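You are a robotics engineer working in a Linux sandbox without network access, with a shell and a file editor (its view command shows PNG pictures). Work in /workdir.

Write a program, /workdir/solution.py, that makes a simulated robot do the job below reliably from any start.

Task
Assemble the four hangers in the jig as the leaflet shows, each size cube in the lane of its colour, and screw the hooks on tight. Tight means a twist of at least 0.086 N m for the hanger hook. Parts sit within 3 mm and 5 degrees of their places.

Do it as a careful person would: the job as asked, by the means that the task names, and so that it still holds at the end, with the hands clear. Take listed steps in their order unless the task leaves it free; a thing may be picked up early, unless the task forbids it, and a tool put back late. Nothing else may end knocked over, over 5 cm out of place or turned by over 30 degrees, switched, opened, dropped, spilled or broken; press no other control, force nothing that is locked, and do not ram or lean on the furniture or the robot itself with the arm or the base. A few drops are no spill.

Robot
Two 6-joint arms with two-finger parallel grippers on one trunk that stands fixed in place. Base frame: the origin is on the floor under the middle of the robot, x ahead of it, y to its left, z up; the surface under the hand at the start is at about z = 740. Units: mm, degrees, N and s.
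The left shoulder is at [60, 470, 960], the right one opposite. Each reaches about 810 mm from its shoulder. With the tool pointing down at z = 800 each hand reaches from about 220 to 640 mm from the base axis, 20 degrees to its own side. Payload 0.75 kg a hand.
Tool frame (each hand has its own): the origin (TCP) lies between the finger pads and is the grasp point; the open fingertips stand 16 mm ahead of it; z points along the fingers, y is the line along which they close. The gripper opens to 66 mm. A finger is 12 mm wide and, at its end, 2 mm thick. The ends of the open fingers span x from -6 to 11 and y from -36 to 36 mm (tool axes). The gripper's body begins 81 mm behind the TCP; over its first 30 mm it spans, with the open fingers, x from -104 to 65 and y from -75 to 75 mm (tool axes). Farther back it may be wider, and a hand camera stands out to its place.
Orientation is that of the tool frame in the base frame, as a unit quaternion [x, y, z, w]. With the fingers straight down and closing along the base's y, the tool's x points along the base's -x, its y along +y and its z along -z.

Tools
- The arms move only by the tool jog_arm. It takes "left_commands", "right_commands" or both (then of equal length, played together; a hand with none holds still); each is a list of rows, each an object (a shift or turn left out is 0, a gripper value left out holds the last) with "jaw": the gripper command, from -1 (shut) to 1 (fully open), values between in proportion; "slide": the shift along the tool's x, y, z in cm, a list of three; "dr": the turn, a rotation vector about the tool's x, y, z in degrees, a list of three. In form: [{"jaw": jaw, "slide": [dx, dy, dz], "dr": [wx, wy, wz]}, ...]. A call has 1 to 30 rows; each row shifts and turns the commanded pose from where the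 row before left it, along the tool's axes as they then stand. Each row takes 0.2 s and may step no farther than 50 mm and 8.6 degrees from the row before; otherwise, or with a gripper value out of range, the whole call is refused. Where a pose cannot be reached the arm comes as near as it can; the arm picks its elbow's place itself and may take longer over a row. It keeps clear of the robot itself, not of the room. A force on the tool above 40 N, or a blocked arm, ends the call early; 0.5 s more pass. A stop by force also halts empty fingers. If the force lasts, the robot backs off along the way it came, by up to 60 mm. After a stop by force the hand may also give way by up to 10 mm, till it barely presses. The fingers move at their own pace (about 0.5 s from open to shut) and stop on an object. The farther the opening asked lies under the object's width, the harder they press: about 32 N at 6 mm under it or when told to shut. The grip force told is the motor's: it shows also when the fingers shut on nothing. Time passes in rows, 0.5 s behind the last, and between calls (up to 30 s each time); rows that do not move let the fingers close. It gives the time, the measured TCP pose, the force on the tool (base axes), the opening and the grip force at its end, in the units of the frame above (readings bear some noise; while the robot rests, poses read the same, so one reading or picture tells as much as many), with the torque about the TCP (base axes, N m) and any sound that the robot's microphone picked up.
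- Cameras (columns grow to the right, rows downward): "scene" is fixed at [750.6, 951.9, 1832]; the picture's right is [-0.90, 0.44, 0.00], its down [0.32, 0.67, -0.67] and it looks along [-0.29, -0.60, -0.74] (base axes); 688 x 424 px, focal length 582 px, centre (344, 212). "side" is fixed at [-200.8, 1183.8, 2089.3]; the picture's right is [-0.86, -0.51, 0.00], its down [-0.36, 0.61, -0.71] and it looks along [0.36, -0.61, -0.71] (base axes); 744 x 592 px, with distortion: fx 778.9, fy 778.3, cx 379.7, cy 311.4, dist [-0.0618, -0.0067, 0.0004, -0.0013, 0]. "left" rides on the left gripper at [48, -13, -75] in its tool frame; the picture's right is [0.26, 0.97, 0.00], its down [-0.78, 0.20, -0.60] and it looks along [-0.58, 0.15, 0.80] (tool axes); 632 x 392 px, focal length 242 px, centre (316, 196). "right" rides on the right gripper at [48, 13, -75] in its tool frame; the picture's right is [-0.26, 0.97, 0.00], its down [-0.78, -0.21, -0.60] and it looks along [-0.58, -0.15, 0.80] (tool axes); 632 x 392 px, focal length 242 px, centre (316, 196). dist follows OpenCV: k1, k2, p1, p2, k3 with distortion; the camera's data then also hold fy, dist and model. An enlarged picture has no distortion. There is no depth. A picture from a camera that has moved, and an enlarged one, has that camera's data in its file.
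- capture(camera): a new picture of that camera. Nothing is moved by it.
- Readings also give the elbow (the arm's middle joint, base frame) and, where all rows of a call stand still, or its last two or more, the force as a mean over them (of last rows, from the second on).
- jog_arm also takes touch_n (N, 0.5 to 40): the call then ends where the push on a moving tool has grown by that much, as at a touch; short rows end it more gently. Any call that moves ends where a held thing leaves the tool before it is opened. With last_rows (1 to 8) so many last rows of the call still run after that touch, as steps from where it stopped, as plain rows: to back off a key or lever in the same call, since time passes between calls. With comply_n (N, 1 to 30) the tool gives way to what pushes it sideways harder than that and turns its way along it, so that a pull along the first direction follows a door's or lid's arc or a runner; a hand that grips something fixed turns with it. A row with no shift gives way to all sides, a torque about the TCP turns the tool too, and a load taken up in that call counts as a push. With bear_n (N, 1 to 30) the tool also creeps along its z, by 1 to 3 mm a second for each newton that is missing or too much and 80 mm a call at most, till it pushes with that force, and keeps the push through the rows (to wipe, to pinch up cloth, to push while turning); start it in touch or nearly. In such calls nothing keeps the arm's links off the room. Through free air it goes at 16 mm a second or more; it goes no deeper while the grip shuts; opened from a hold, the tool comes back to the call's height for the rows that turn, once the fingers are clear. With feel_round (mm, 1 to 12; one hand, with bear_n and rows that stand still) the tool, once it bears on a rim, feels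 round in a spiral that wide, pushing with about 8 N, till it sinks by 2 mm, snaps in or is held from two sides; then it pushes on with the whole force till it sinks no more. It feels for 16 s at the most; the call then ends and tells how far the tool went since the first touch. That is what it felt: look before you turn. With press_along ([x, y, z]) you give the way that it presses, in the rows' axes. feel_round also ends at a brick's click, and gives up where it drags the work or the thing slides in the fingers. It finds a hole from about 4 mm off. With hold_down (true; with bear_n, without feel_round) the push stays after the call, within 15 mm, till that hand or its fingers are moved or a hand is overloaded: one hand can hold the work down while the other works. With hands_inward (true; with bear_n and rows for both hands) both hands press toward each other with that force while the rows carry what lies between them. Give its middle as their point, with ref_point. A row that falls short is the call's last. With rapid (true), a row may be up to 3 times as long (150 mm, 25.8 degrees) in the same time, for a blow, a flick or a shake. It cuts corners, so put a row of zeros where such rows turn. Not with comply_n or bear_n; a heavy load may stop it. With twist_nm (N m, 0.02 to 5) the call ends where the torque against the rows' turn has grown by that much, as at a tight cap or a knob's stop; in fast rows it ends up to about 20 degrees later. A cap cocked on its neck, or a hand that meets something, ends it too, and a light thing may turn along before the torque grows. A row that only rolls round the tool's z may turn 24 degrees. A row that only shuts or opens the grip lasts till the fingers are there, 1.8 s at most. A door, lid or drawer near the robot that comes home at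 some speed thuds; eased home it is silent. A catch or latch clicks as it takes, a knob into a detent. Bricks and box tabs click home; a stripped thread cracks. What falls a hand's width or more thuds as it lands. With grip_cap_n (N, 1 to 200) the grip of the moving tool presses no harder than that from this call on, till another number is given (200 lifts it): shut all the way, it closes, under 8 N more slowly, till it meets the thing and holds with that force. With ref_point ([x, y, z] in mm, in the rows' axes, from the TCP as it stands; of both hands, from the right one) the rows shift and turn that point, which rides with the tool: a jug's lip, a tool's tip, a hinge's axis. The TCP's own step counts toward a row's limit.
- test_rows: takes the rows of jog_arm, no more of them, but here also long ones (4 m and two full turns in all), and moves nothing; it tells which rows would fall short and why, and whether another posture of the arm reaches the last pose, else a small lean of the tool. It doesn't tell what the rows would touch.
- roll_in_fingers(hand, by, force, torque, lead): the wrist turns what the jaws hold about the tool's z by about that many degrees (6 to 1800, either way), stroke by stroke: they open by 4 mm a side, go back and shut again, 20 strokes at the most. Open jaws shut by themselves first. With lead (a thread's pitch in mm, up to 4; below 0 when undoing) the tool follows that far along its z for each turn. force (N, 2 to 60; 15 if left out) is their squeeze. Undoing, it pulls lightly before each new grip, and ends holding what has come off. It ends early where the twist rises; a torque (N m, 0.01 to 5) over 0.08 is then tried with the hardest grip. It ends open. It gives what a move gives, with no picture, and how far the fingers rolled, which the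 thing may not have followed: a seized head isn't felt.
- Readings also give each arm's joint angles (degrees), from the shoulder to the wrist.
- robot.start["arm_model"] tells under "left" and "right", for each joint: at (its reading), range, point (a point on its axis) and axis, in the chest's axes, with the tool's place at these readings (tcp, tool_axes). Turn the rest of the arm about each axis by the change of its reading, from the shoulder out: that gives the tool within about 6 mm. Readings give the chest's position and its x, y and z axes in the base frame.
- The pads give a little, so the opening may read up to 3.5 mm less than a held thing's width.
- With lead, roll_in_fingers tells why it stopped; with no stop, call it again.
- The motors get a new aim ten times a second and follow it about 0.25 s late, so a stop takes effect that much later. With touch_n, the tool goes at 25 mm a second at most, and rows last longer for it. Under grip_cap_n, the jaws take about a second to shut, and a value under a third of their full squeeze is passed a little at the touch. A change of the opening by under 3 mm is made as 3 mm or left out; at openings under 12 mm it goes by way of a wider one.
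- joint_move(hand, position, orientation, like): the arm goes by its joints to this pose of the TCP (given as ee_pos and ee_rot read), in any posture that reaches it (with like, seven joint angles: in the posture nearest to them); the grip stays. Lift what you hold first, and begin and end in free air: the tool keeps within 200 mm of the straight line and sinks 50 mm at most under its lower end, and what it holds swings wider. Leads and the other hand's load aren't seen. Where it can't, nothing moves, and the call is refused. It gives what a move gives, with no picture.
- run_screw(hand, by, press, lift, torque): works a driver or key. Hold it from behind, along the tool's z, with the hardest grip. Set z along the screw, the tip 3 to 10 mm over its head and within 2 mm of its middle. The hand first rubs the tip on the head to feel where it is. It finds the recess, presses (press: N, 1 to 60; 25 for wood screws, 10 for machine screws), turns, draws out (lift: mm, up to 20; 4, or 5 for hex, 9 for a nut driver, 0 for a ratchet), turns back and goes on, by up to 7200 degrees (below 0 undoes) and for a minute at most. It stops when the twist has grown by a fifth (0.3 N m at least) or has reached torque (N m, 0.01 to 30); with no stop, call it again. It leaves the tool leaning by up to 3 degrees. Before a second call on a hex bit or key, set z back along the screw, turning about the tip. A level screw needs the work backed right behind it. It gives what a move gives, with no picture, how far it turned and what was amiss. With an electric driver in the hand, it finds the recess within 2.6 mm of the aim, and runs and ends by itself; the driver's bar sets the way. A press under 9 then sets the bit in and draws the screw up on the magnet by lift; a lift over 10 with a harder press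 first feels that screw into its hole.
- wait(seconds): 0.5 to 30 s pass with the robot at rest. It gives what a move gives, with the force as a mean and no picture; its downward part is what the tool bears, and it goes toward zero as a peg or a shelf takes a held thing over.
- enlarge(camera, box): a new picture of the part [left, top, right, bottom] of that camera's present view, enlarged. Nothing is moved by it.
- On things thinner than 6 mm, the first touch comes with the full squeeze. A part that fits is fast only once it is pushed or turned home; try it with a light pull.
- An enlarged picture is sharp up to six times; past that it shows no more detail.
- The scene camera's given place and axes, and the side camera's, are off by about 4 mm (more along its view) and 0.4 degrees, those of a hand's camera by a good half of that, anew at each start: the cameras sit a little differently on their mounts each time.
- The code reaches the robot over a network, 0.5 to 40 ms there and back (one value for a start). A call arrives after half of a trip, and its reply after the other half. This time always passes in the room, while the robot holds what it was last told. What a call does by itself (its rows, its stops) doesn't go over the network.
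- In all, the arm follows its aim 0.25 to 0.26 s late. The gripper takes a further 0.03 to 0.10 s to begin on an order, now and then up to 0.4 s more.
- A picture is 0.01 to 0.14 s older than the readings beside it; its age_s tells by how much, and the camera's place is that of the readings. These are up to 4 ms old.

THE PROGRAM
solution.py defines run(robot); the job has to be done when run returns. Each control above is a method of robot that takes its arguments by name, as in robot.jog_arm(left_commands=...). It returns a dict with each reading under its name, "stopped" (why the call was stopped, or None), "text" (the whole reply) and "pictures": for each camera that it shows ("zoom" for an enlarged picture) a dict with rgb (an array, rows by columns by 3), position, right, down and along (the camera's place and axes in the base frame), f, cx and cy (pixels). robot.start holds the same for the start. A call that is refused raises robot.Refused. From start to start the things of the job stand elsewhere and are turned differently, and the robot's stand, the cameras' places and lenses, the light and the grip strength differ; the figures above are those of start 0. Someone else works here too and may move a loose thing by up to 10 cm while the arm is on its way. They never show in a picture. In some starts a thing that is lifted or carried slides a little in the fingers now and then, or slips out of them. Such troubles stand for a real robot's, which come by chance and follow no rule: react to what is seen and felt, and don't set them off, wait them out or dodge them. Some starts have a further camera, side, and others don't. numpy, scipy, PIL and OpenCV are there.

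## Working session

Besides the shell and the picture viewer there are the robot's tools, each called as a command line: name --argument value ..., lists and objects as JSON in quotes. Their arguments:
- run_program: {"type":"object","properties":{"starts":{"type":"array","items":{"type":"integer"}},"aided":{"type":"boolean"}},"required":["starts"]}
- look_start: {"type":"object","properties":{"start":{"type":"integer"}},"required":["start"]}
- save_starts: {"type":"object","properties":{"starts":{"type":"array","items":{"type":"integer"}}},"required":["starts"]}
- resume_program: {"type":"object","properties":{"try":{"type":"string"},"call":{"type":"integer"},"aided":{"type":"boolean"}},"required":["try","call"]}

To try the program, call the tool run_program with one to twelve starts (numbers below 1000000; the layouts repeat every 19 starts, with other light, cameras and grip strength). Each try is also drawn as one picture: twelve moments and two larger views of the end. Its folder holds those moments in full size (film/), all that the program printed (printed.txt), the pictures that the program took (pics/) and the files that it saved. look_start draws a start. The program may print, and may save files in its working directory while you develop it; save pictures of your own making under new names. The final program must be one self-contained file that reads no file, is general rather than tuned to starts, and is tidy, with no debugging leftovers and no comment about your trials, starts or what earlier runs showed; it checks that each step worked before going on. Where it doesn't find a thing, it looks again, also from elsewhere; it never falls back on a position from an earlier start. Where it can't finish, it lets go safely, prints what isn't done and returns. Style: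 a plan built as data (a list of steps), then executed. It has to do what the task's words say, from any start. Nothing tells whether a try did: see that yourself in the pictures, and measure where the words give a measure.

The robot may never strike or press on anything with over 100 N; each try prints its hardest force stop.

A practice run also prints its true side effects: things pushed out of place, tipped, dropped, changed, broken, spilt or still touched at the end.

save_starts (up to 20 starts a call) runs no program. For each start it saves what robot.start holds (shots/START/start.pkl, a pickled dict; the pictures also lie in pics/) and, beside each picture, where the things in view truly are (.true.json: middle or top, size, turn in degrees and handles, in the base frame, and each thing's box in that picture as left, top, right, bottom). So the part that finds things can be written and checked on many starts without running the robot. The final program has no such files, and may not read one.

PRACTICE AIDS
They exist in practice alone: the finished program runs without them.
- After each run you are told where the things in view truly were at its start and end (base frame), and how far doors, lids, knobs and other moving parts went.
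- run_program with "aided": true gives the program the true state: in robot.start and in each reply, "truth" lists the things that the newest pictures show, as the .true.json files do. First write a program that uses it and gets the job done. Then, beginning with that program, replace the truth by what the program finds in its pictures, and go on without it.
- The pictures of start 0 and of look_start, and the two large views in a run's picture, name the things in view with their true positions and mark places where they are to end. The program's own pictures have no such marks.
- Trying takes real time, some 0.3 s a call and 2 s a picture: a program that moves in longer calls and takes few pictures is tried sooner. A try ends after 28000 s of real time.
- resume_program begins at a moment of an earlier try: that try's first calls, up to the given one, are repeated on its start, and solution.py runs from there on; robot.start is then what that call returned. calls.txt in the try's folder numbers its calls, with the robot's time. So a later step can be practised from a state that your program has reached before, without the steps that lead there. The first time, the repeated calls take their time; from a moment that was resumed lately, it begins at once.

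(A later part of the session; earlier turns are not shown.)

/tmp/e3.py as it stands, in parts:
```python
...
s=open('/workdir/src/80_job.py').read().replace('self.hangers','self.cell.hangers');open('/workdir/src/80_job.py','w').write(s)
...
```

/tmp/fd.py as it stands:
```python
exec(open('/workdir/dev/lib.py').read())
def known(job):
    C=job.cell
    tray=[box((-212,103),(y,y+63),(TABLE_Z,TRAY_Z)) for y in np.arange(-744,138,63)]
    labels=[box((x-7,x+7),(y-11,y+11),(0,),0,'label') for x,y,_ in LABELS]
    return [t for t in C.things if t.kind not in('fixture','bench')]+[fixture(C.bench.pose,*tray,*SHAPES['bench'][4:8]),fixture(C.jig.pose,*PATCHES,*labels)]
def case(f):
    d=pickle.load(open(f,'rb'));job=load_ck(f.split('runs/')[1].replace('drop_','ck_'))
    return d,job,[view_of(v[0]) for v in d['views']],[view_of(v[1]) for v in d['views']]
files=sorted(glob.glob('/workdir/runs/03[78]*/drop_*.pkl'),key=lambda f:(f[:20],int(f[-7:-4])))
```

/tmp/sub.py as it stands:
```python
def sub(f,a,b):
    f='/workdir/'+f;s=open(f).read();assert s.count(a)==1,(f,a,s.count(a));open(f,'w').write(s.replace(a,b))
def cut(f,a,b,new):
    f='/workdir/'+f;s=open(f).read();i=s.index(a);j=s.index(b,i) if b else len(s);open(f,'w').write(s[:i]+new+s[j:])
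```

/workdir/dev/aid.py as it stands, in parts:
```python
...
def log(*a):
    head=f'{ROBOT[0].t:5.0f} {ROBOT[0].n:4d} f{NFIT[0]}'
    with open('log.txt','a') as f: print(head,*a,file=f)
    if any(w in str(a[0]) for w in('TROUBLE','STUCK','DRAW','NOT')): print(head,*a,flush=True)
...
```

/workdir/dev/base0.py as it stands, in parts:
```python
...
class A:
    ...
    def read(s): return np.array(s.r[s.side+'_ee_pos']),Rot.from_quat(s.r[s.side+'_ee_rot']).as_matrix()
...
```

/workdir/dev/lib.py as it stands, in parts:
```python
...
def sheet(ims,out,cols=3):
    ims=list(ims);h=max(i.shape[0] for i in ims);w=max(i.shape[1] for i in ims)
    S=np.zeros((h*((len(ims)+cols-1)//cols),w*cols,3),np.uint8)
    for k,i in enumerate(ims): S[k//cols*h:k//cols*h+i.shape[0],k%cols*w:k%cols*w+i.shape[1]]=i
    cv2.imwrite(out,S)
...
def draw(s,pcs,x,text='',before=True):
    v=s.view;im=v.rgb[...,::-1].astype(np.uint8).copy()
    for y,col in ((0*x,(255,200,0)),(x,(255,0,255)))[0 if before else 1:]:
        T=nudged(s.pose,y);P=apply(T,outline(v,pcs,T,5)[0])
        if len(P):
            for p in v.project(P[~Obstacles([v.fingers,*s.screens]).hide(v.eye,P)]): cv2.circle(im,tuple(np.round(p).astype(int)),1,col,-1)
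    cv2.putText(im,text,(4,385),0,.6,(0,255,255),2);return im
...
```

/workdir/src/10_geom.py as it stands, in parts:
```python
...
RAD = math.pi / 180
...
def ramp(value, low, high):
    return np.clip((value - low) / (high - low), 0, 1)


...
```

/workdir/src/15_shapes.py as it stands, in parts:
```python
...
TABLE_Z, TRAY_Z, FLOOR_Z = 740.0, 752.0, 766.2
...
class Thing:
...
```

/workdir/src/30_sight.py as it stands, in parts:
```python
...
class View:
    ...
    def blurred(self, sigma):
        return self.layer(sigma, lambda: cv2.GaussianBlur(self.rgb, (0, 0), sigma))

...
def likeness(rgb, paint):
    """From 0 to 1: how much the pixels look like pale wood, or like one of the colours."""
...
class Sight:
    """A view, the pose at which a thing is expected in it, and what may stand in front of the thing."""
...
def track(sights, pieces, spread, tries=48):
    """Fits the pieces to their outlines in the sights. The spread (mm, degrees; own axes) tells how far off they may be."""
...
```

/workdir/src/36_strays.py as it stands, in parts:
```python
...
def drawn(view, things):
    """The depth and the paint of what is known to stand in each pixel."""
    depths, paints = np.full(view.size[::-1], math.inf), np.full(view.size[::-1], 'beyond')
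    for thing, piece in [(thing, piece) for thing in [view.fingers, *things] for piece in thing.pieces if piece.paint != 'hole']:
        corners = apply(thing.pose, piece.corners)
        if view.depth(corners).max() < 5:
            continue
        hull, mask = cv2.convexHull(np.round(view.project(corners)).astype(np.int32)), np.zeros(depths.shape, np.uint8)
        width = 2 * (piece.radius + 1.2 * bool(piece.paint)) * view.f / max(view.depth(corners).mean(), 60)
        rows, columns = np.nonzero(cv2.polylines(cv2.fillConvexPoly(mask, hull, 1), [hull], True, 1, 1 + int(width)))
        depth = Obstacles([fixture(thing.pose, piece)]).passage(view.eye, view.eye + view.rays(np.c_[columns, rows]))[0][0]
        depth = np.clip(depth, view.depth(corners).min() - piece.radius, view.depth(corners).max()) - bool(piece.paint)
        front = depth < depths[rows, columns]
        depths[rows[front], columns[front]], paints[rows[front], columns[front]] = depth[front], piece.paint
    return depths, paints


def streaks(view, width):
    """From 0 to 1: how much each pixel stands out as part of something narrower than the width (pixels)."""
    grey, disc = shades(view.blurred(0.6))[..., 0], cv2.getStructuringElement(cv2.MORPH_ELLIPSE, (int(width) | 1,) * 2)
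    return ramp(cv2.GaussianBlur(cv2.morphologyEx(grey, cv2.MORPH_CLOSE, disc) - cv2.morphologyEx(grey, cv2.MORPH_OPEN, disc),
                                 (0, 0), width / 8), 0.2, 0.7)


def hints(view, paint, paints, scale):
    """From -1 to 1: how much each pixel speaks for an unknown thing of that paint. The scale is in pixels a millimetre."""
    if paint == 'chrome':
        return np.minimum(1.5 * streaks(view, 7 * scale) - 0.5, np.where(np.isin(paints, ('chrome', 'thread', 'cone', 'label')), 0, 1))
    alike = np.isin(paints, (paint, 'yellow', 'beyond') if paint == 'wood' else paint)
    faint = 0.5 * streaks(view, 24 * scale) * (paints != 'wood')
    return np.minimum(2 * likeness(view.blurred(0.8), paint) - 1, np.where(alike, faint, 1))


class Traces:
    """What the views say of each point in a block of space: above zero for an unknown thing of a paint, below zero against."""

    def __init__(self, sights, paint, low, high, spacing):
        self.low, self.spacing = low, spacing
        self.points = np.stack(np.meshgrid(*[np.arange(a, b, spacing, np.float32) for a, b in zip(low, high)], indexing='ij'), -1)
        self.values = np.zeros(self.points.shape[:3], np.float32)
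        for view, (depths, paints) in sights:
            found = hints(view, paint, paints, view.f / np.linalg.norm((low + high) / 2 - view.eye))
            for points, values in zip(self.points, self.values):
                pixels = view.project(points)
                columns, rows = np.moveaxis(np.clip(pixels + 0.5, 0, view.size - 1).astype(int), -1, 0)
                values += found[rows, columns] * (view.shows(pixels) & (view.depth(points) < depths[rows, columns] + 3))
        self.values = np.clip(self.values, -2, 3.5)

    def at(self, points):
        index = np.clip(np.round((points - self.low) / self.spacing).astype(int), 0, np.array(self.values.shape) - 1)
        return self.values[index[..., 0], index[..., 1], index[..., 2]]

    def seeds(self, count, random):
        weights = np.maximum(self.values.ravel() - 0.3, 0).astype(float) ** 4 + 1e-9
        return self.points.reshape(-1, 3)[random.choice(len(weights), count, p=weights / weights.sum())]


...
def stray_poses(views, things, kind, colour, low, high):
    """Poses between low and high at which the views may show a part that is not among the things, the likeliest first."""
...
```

View /tmp/s.png

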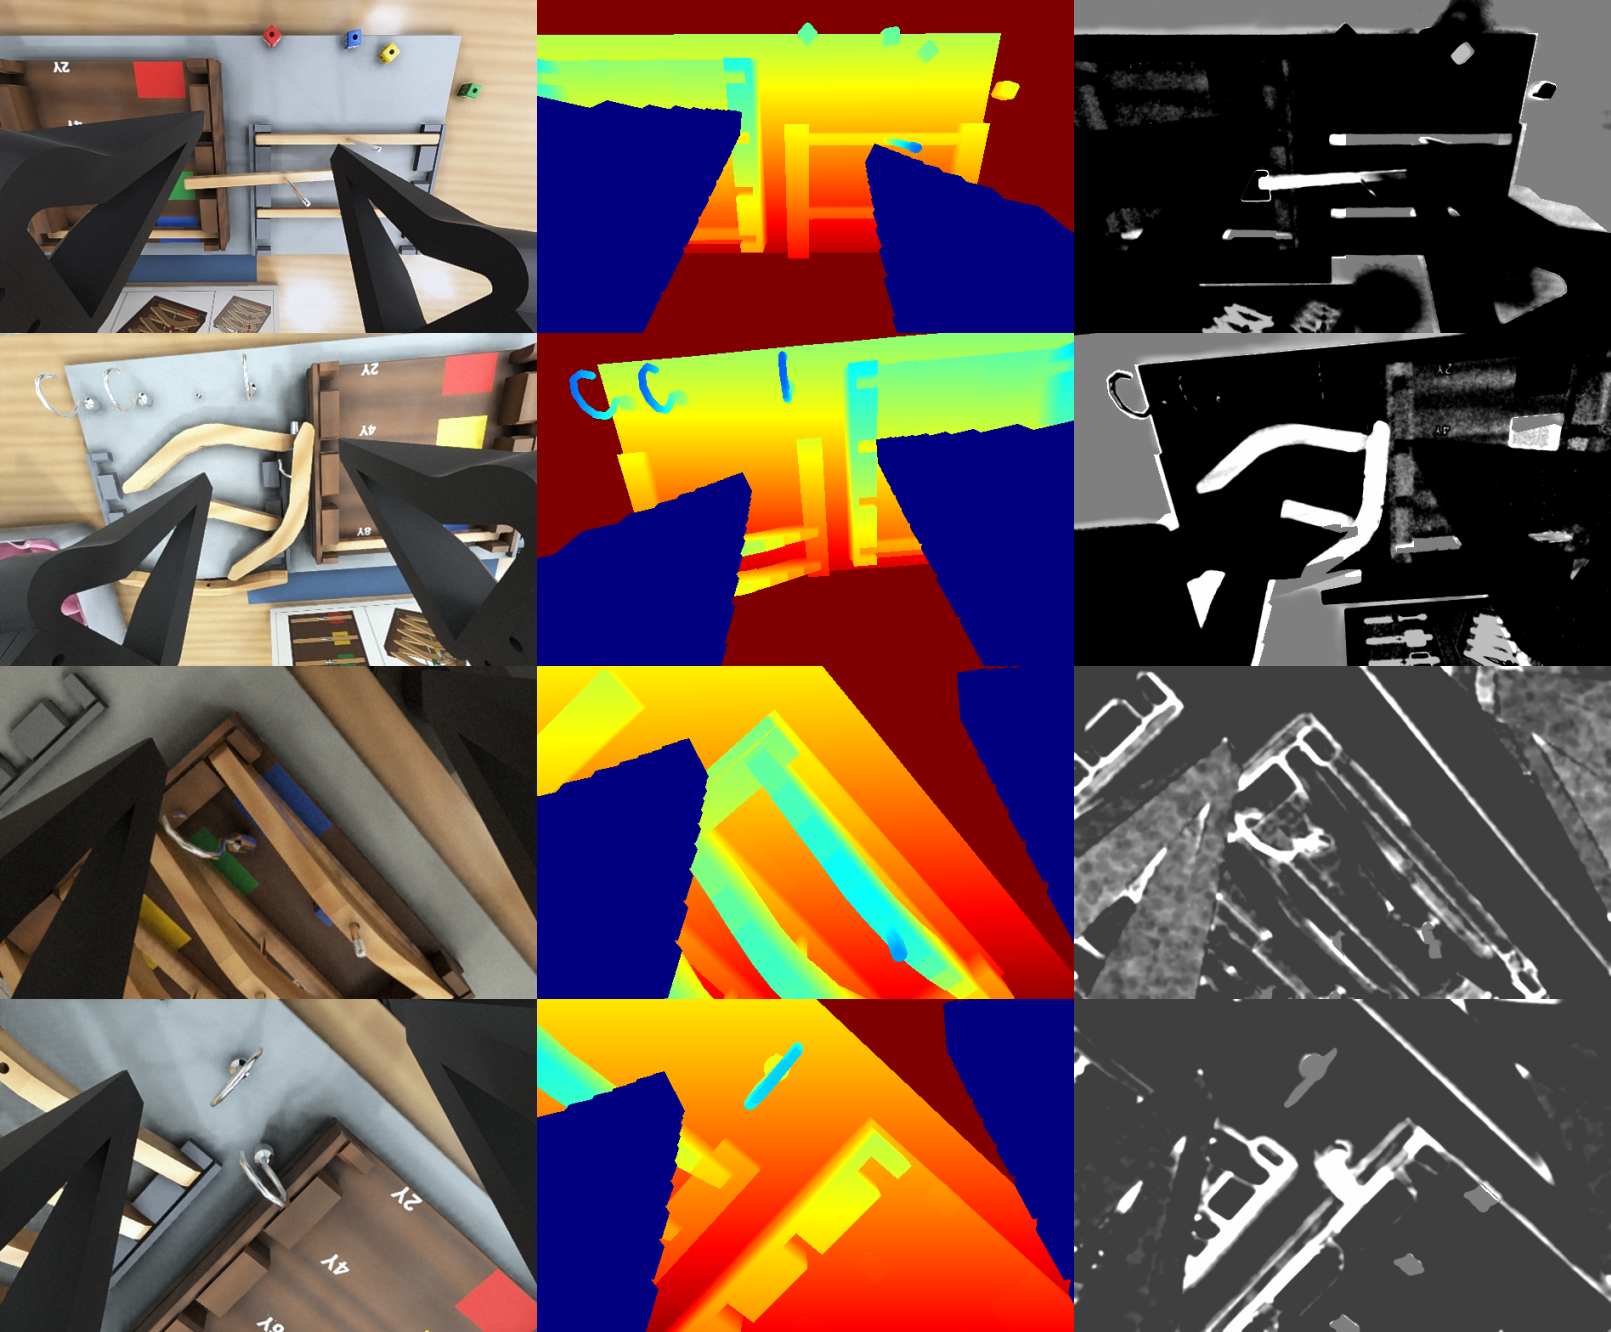

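```bash
cd /workdir && cat > /tmp/e.py <<'E'
exec(open('/tmp/sub.py').read())
f='src/36_strays.py'
cut(f,"def streaks(","class Traces",'''def streaks(view, width):
    """How much each pixel stands out as part of something narrower than the width (pixels): as paler, and as darker."""
    pale, disc = np.log(view.blurred(0.6).min(2) + 25), cv2.getStructuringElement(cv2.MORPH_ELLIPSE, (int(width) | 1,) * 2)
    return [cv2.GaussianBlur(cv2.morphologyEx(pale, way, disc), (0, 0), width / 8) for way in (cv2.MORPH_TOPHAT, cv2.MORPH_BLACKHAT)]


def hints(view, paint, paints, scale):
    """From -1 to 1: how much each pixel speaks for an unknown thing of that paint. The scale is in pixels a millimetre."""
    if paint == 'chrome':
        paler, darker = streaks(view, 7 * scale)
        found = np.maximum(ramp(paler, 0.08, 0.35), ramp(paler + darker, 0.06, 0.22) * (paints == 'tray'))
        return np.minimum(1.5 * found - 0.5, ~np.isin(paints, ('chrome', 'thread', 'cone', 'label')))
    faint = 0.5 * ramp(sum(streaks(view, 24 * scale)), 0.1, 0.3) * (paints == ('beyond' if paint == 'wood' else paint))
    alike = np.isin(paints, (paint, 'yellow', 'beyond') if paint == 'wood' else paint)
    return np.minimum(2 * likeness(view.blurred(0.8), paint) - 1, np.where(alike, faint, 1))


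''')
sub(f,"- bool(piece.paint)\n","- (piece.paint not in ('', 'tray'))\n")
sub(f,"1.2 * bool(piece.paint))","1.5 * (piece.paint not in ('', 'tray')))")
E
python3 /tmp/e.py; sed -i "s/(TABLE_Z,TRAY_Z)) for y/(TABLE_Z,TRAY_Z),0,'tray') for y/" /tmp/fd.py; cat >> /tmp/fd.py <<'E'
def solve(k,zoom,span=None):
    d,job,W,Z=case(files[k]);t=time.time();kind=d['kind'];V=W+Z if zoom==2 else Z if zoom else W
    near=d['T'][:3,3];r=span or (210 if kind in('bar','yoke') else 130)
    low,high=np.r_[near[:2]-r,TABLE_Z],np.r_[near[:2]+r,890]
    K=known(job);res=[]
    print(k,files[k][-22:],d['colour'])
    for T in islice(stray_poses(V,K,kind,d['colour'],low,high),4):
        S=[Sight(v,T,K) for v in V]
        f=track(S,Thing(kind,T,d['colour']).pieces,(3,3,3,2,6,2) if kind in('bar','yoke') else (3,3,3,6,6,6))
        print('         ',round(f.share,2),f.sought,round(f.agreeing),f.nudge[:3],f.nudge[3:]/RAD);res.append((f.agreeing-.4*f.sought,T,f,S))
    print('   time',round(time.time()-t,1))
    if not res: return [V[0].rgb[...,::-1].astype(np.uint8)]
    _,T,f,S=max(res,key=lambda r:r[0])
    return [draw(Sight(v,T,K),Thing(kind,T,d['colour']).pieces,f.nudge,f'{k} {f.share:.2f}') for v in (Z if kind in('hook','cube') else W)[:1]]
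E
cat > /tmp/a.py <<'E'
exec(open('/tmp/fd.py').read())
ims=[]
for k in range(len(files)): ims+=solve(k,0)
sheet([cv2.resize(i,None,fx=.75,fy=.75,interpolation=cv2.INTER_AREA) for i in ims],'/tmp/s.png',4)
E
python3 /tmp/a.py
```

```text
0 tart11/drop_bar144.pkl 
     guess 2.15 [485.94 194.11 773.45] [0.01 0.2  0.98]
          0.75 796 600 [0.55 0.8  0.79] [ 0.99 -0.95  0.23]
     guess 1.83 [491.88 196.04 778.89] [-0.67 -0.17 -0.72]
          0.72 649 465 [ 8.12 -0.04 -2.45] [ -2.32 -30.08  -1.31]
     guess 1.8 [492.01 172.66 785.88] [-0.73 -0.15 -0.66]
          0.43 712 308 [ 5.32 -4.11 -2.75] [-1.61  3.08 -1.9 ]
     guess 1.79 [487.55 192.03 785.61] [-0.15 -0.13 -0.98]
          0.74 645 476 [-0.94 -5.26 -0.92] [-2.87  8.05  3.72]
   time 5.0
1 tart11/drop_bar175.pkl 
     guess 2.1 [486.08 194.63 775.4 ] [-0.01  0.19  0.98]
          0.79 668 531 [-0.04 -0.78 -1.16] [-0.36 -0.13 -0.38]
     guess 2.01 [486.04 197.24 773.38] [0.05 0.15 0.99]
          0.79 668 530 [0.05 2.1  0.43] [ 1.91  2.92 -2.55]
     guess 1.92 [481.63 199.03 787.61] [ 0.49 -0.16 -0.85]
          0.78 581 455 [-2.03 -1.54  3.37] [-0.84 20.22 -0.35]
     guess 1.92 [489.62 199.7  766.62] [0.01 0.21 0.98]
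          0.79 668 529 [-3.45 -6.    6.32] [ 1.64 -0.84  1.09]
   time 5.3
2 tart11/drop_bar206.pkl 
     guess 3.1 [501.22 236.25 772.17] [0.45 0.16 0.88]
          0.79 760 599 [ 0.57 -0.19  1.49] [ 0.1  -2.01  0.14]
     guess 2.92 [487.52 239.1  769.6 ] [0.61 0.09 0.79]
          0.59 753 442 [ 0.62 -4.28 -7.06] [-3.76 -1.1   2.11]
     guess 2.9 [490.1  238.91 766.25] [0.52 0.09 0.85]
          0.58 756 439 [-4.16 -4.59 -5.56] [-4.25  4.98  0.61]
     guess 2.85 [486.92 194.89 773.26] [0.   0.19 0.98]
          0.8 704 560 [-1.27  0.47  0.59] [ 0.63 -0.18  0.9 ]
   time 4.6
3 art11/drop_hook240.pkl 
     guess 3.1 [ 398.2  -169.99  751.66] [-0.07 -0.05  1.  ]
          0.69 237 164 [-1.82  4.61 -0.33] [ 3.84  2.72 -1.29]
     guess 2.87 [ 391.56 -175.67  753.12] [0.02 0.06 1.  ]
          0.69 237 164 [ 4.43 -1.29 -1.78] [-0.76 -4.34  0.14]
     guess 2.86 [ 393.98 -163.3   754.2 ] [-0.02 -0.2   0.98]
          0.61 226 137 [ 2.44 -1.1  -2.35] [-0.53 -0.99  1.14]
     guess 2.51 [ 388.74 -182.49  750.88] [0.1  0.22 0.97]
          0.63 239 151 [ 6.38 -1.16  1.88] [-2.21 -8.8   3.69]
   time 3.0
4 art11/drop_yoke286.pkl 
     guess 2.88 [ 451.97 -287.41  752.71] [-0.09 -0.04  0.99]
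          0.81 563 455 [-2.05 -3.23  5.81] [ 0.96  0.79 -1.15]
     guess 2.88 [ 450.17 -291.94  756.27] [-0.11 -0.06  0.99]
          0.81 562 455 [ 0.4  -1.1   1.92] [ 0.54 -1.76 -1.54]
     guess 2.86 [ 448.18 -293.89  758.34] [-0.09 -0.03  1.  ]
          0.81 559 454 [ 1.38  2.88 -0.34] [ 1.16  0.47 -0.76]
     guess 2.84 [ 451.89 -286.68  758.45] [-0.19 -0.    0.98]
          0.81 563 455 [2.46 4.23 0.22] [-3.18 -6.28 -0.34]
   time 3.7
5 art11/drop_yoke316.pkl 
     guess 3.5 [ 453.5  -285.92  765.46] [-0.98 -0.19  0.  ]
          0.78 689 538 [-0.45  2.91 -0.17] [0.27 5.87 0.77]
     guess 3.48 [ 454.49 -291.89  767.04] [-0.97 -0.18 -0.13]
          0.78 693 542 [ 1.48 -2.97 -0.12] [ 0.43 -1.88  1.44]
     guess 3.48 [ 451.99 -288.85  775.11] [-0.93 -0.15 -0.34]
          0.78 699 543 [9.16 1.09 0.98] [  0.16 -13.52   1.71]
     guess 3.47 [ 451.91 -282.41  771.56] [-0.94 -0.13 -0.32]
          0.78 699 542 [-5.14 -7.02  0.44] [ 1.62 12.76  0.92]
   time 4.2
6 art14/drop_cube457.pkl blue
     guess 2.44 [347.42 -80.37 773.96] [-0.08  0.29  0.95]
          0.81 41 33 [ 0.79  0.47 -0.49] [ 3.61 -0.99 -0.51]
     guess 2.41 [347.53 -78.05 778.95] [-0.02 -0.88  0.47]
          0.77 32 25 [-0.96  0.85 -1.38] [-3.31  0.92  1.32]
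   time 2.9
7 art14/drop_hook489.pkl 
     guess 2.47 [ 356.62 -150.13  773.27] [ 0.22 -0.72  0.66]
          0.69 252 173 [-2.85 -3.29 -0.55] [-2.92  3.1   0.59]
     guess 2.39 [ 363.19 -150.84  770.09] [ 0.11 -0.68  0.72]
          0.68 250 171 [ 1.03  2.62 -0.1 ] [ 2.57 -1.5  -2.93]
     guess 1.99 [ 376.31 -197.49  757.25] [-0.14  0.2   0.97]
          0.65 177 116 [-0.56 -1.39 -0.48] [-1.48 -0.3  -0.75]
     guess 1.98 [ 376.42 -206.97  761.67] [-0.15  0.38  0.91]
          0.68 163 110 [-1.64  0.68 -1.49] [0.11 0.21 0.05]
   time 3.2
8 art14/drop_cube519.pkl green
   time 3.0
9 art14/drop_hook551.pkl 
     guess 2.49 [ 356.38 -151.91  771.6 ] [-0.06 -0.85  0.53]
          0.73 186 136 [1.59 1.36 0.37] [ 1.46 -1.57 -0.02]
     guess 2.39 [ 356.51 -156.52  762.69] [-0.09 -0.75  0.66]
          0.72 178 128 [ 4.29 -4.58  2.06] [-3.88 -4.84  3.51]
     guess 2.3 [ 356.79 -159.5   763.73] [-0.1  -0.74  0.67]
          0.69 179 124 [-0.76 -1.71 -0.99] [-1.54  1.24 -3.92]
     guess 2.09 [ 355.27 -149.45  772.19] [-0.04 -0.87  0.5 ]
          0.65 220 144 [-0.28 -1.76  2.06] [-2.59 -0.44 -1.73]
   time 4.0
10 art14/drop_cube581.pkl red
     guess 3.38 [306.46 277.66 760.57] [ 0.16  0.45 -0.88]
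          0.67 65 44 [-1.35 -0.06  0.62] [-12.33   2.74  -2.09]
     guess 3.33 [306.18 278.83 763.72] [-0.07  0.1  -0.99]
          0.75 65 49 [ 0.47 -1.54  3.53] [ 7.38 -3.46 -0.18]
   time 3.2
11 art14/drop_hook612.pkl 
     guess 3.31 [ 416.22 -375.12  761.26] [-0.36  0.93  0.06]
          0.71 249 176 [ 0.74  1.41 -0.3 ] [-0.01 -0.43 -0.41]
     guess 2.77 [ 421.83 -373.02  754.47] [-0.46  0.87  0.19]
          0.71 280 198 [-4.44 -4.    0.95] [-5.81  5.63  2.63]
     guess 2.66 [ 413.44 -376.05  749.44] [-0.29  0.93  0.25]
          0.67 288 192 [ 3.35 -4.44  0.96] [-4.94 -3.88  2.18]
   time 3.6
12 art14/drop_cube642.pkl yellow
     guess 3.0 [497.08 120.53 762.93] [-0.81  0.02 -0.59]
          0.65 45 29 [-2.19 -0.76  0.96] [-2.72  7.72  4.13]
     guess 2.99 [501.7  120.39 756.08] [ 0.46 -0.05 -0.89]
          0.68 52 35 [ 0.76  1.19 -2.91] [-4.68  0.28 -2.02]
   time 3.0
13 art14/drop_hook674.pkl 
     guess 2.03 [ 374.73 -118.87  790.9 ] [-0.97 -0.19 -0.17]
          0.71 234 166 [ 1.44 -4.37  0.47] [-4.26 -1.52 -2.46]
     guess 1.92 [ 374.39 -121.47  779.62] [-0.99 -0.15  0.04]
          0.71 237 168 [-1.27  5.66 -1.03] [6.42 0.9  5.95]
     guess 1.81 [ 370.75 -118.12  760.66] [-0.93 -0.21  0.3 ]
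          0.69 171 118 [ 0.37  1.89 -1.32] [ 2.39 -0.29 -4.77]
     guess 1.8 [ 371.06 -129.69  762.24] [-0.95  0.02  0.3 ]
          0.65 169 110 [-3.99  0.26 -2.16] [ 1.16  4.79 -2.92]
   time 3.0
```

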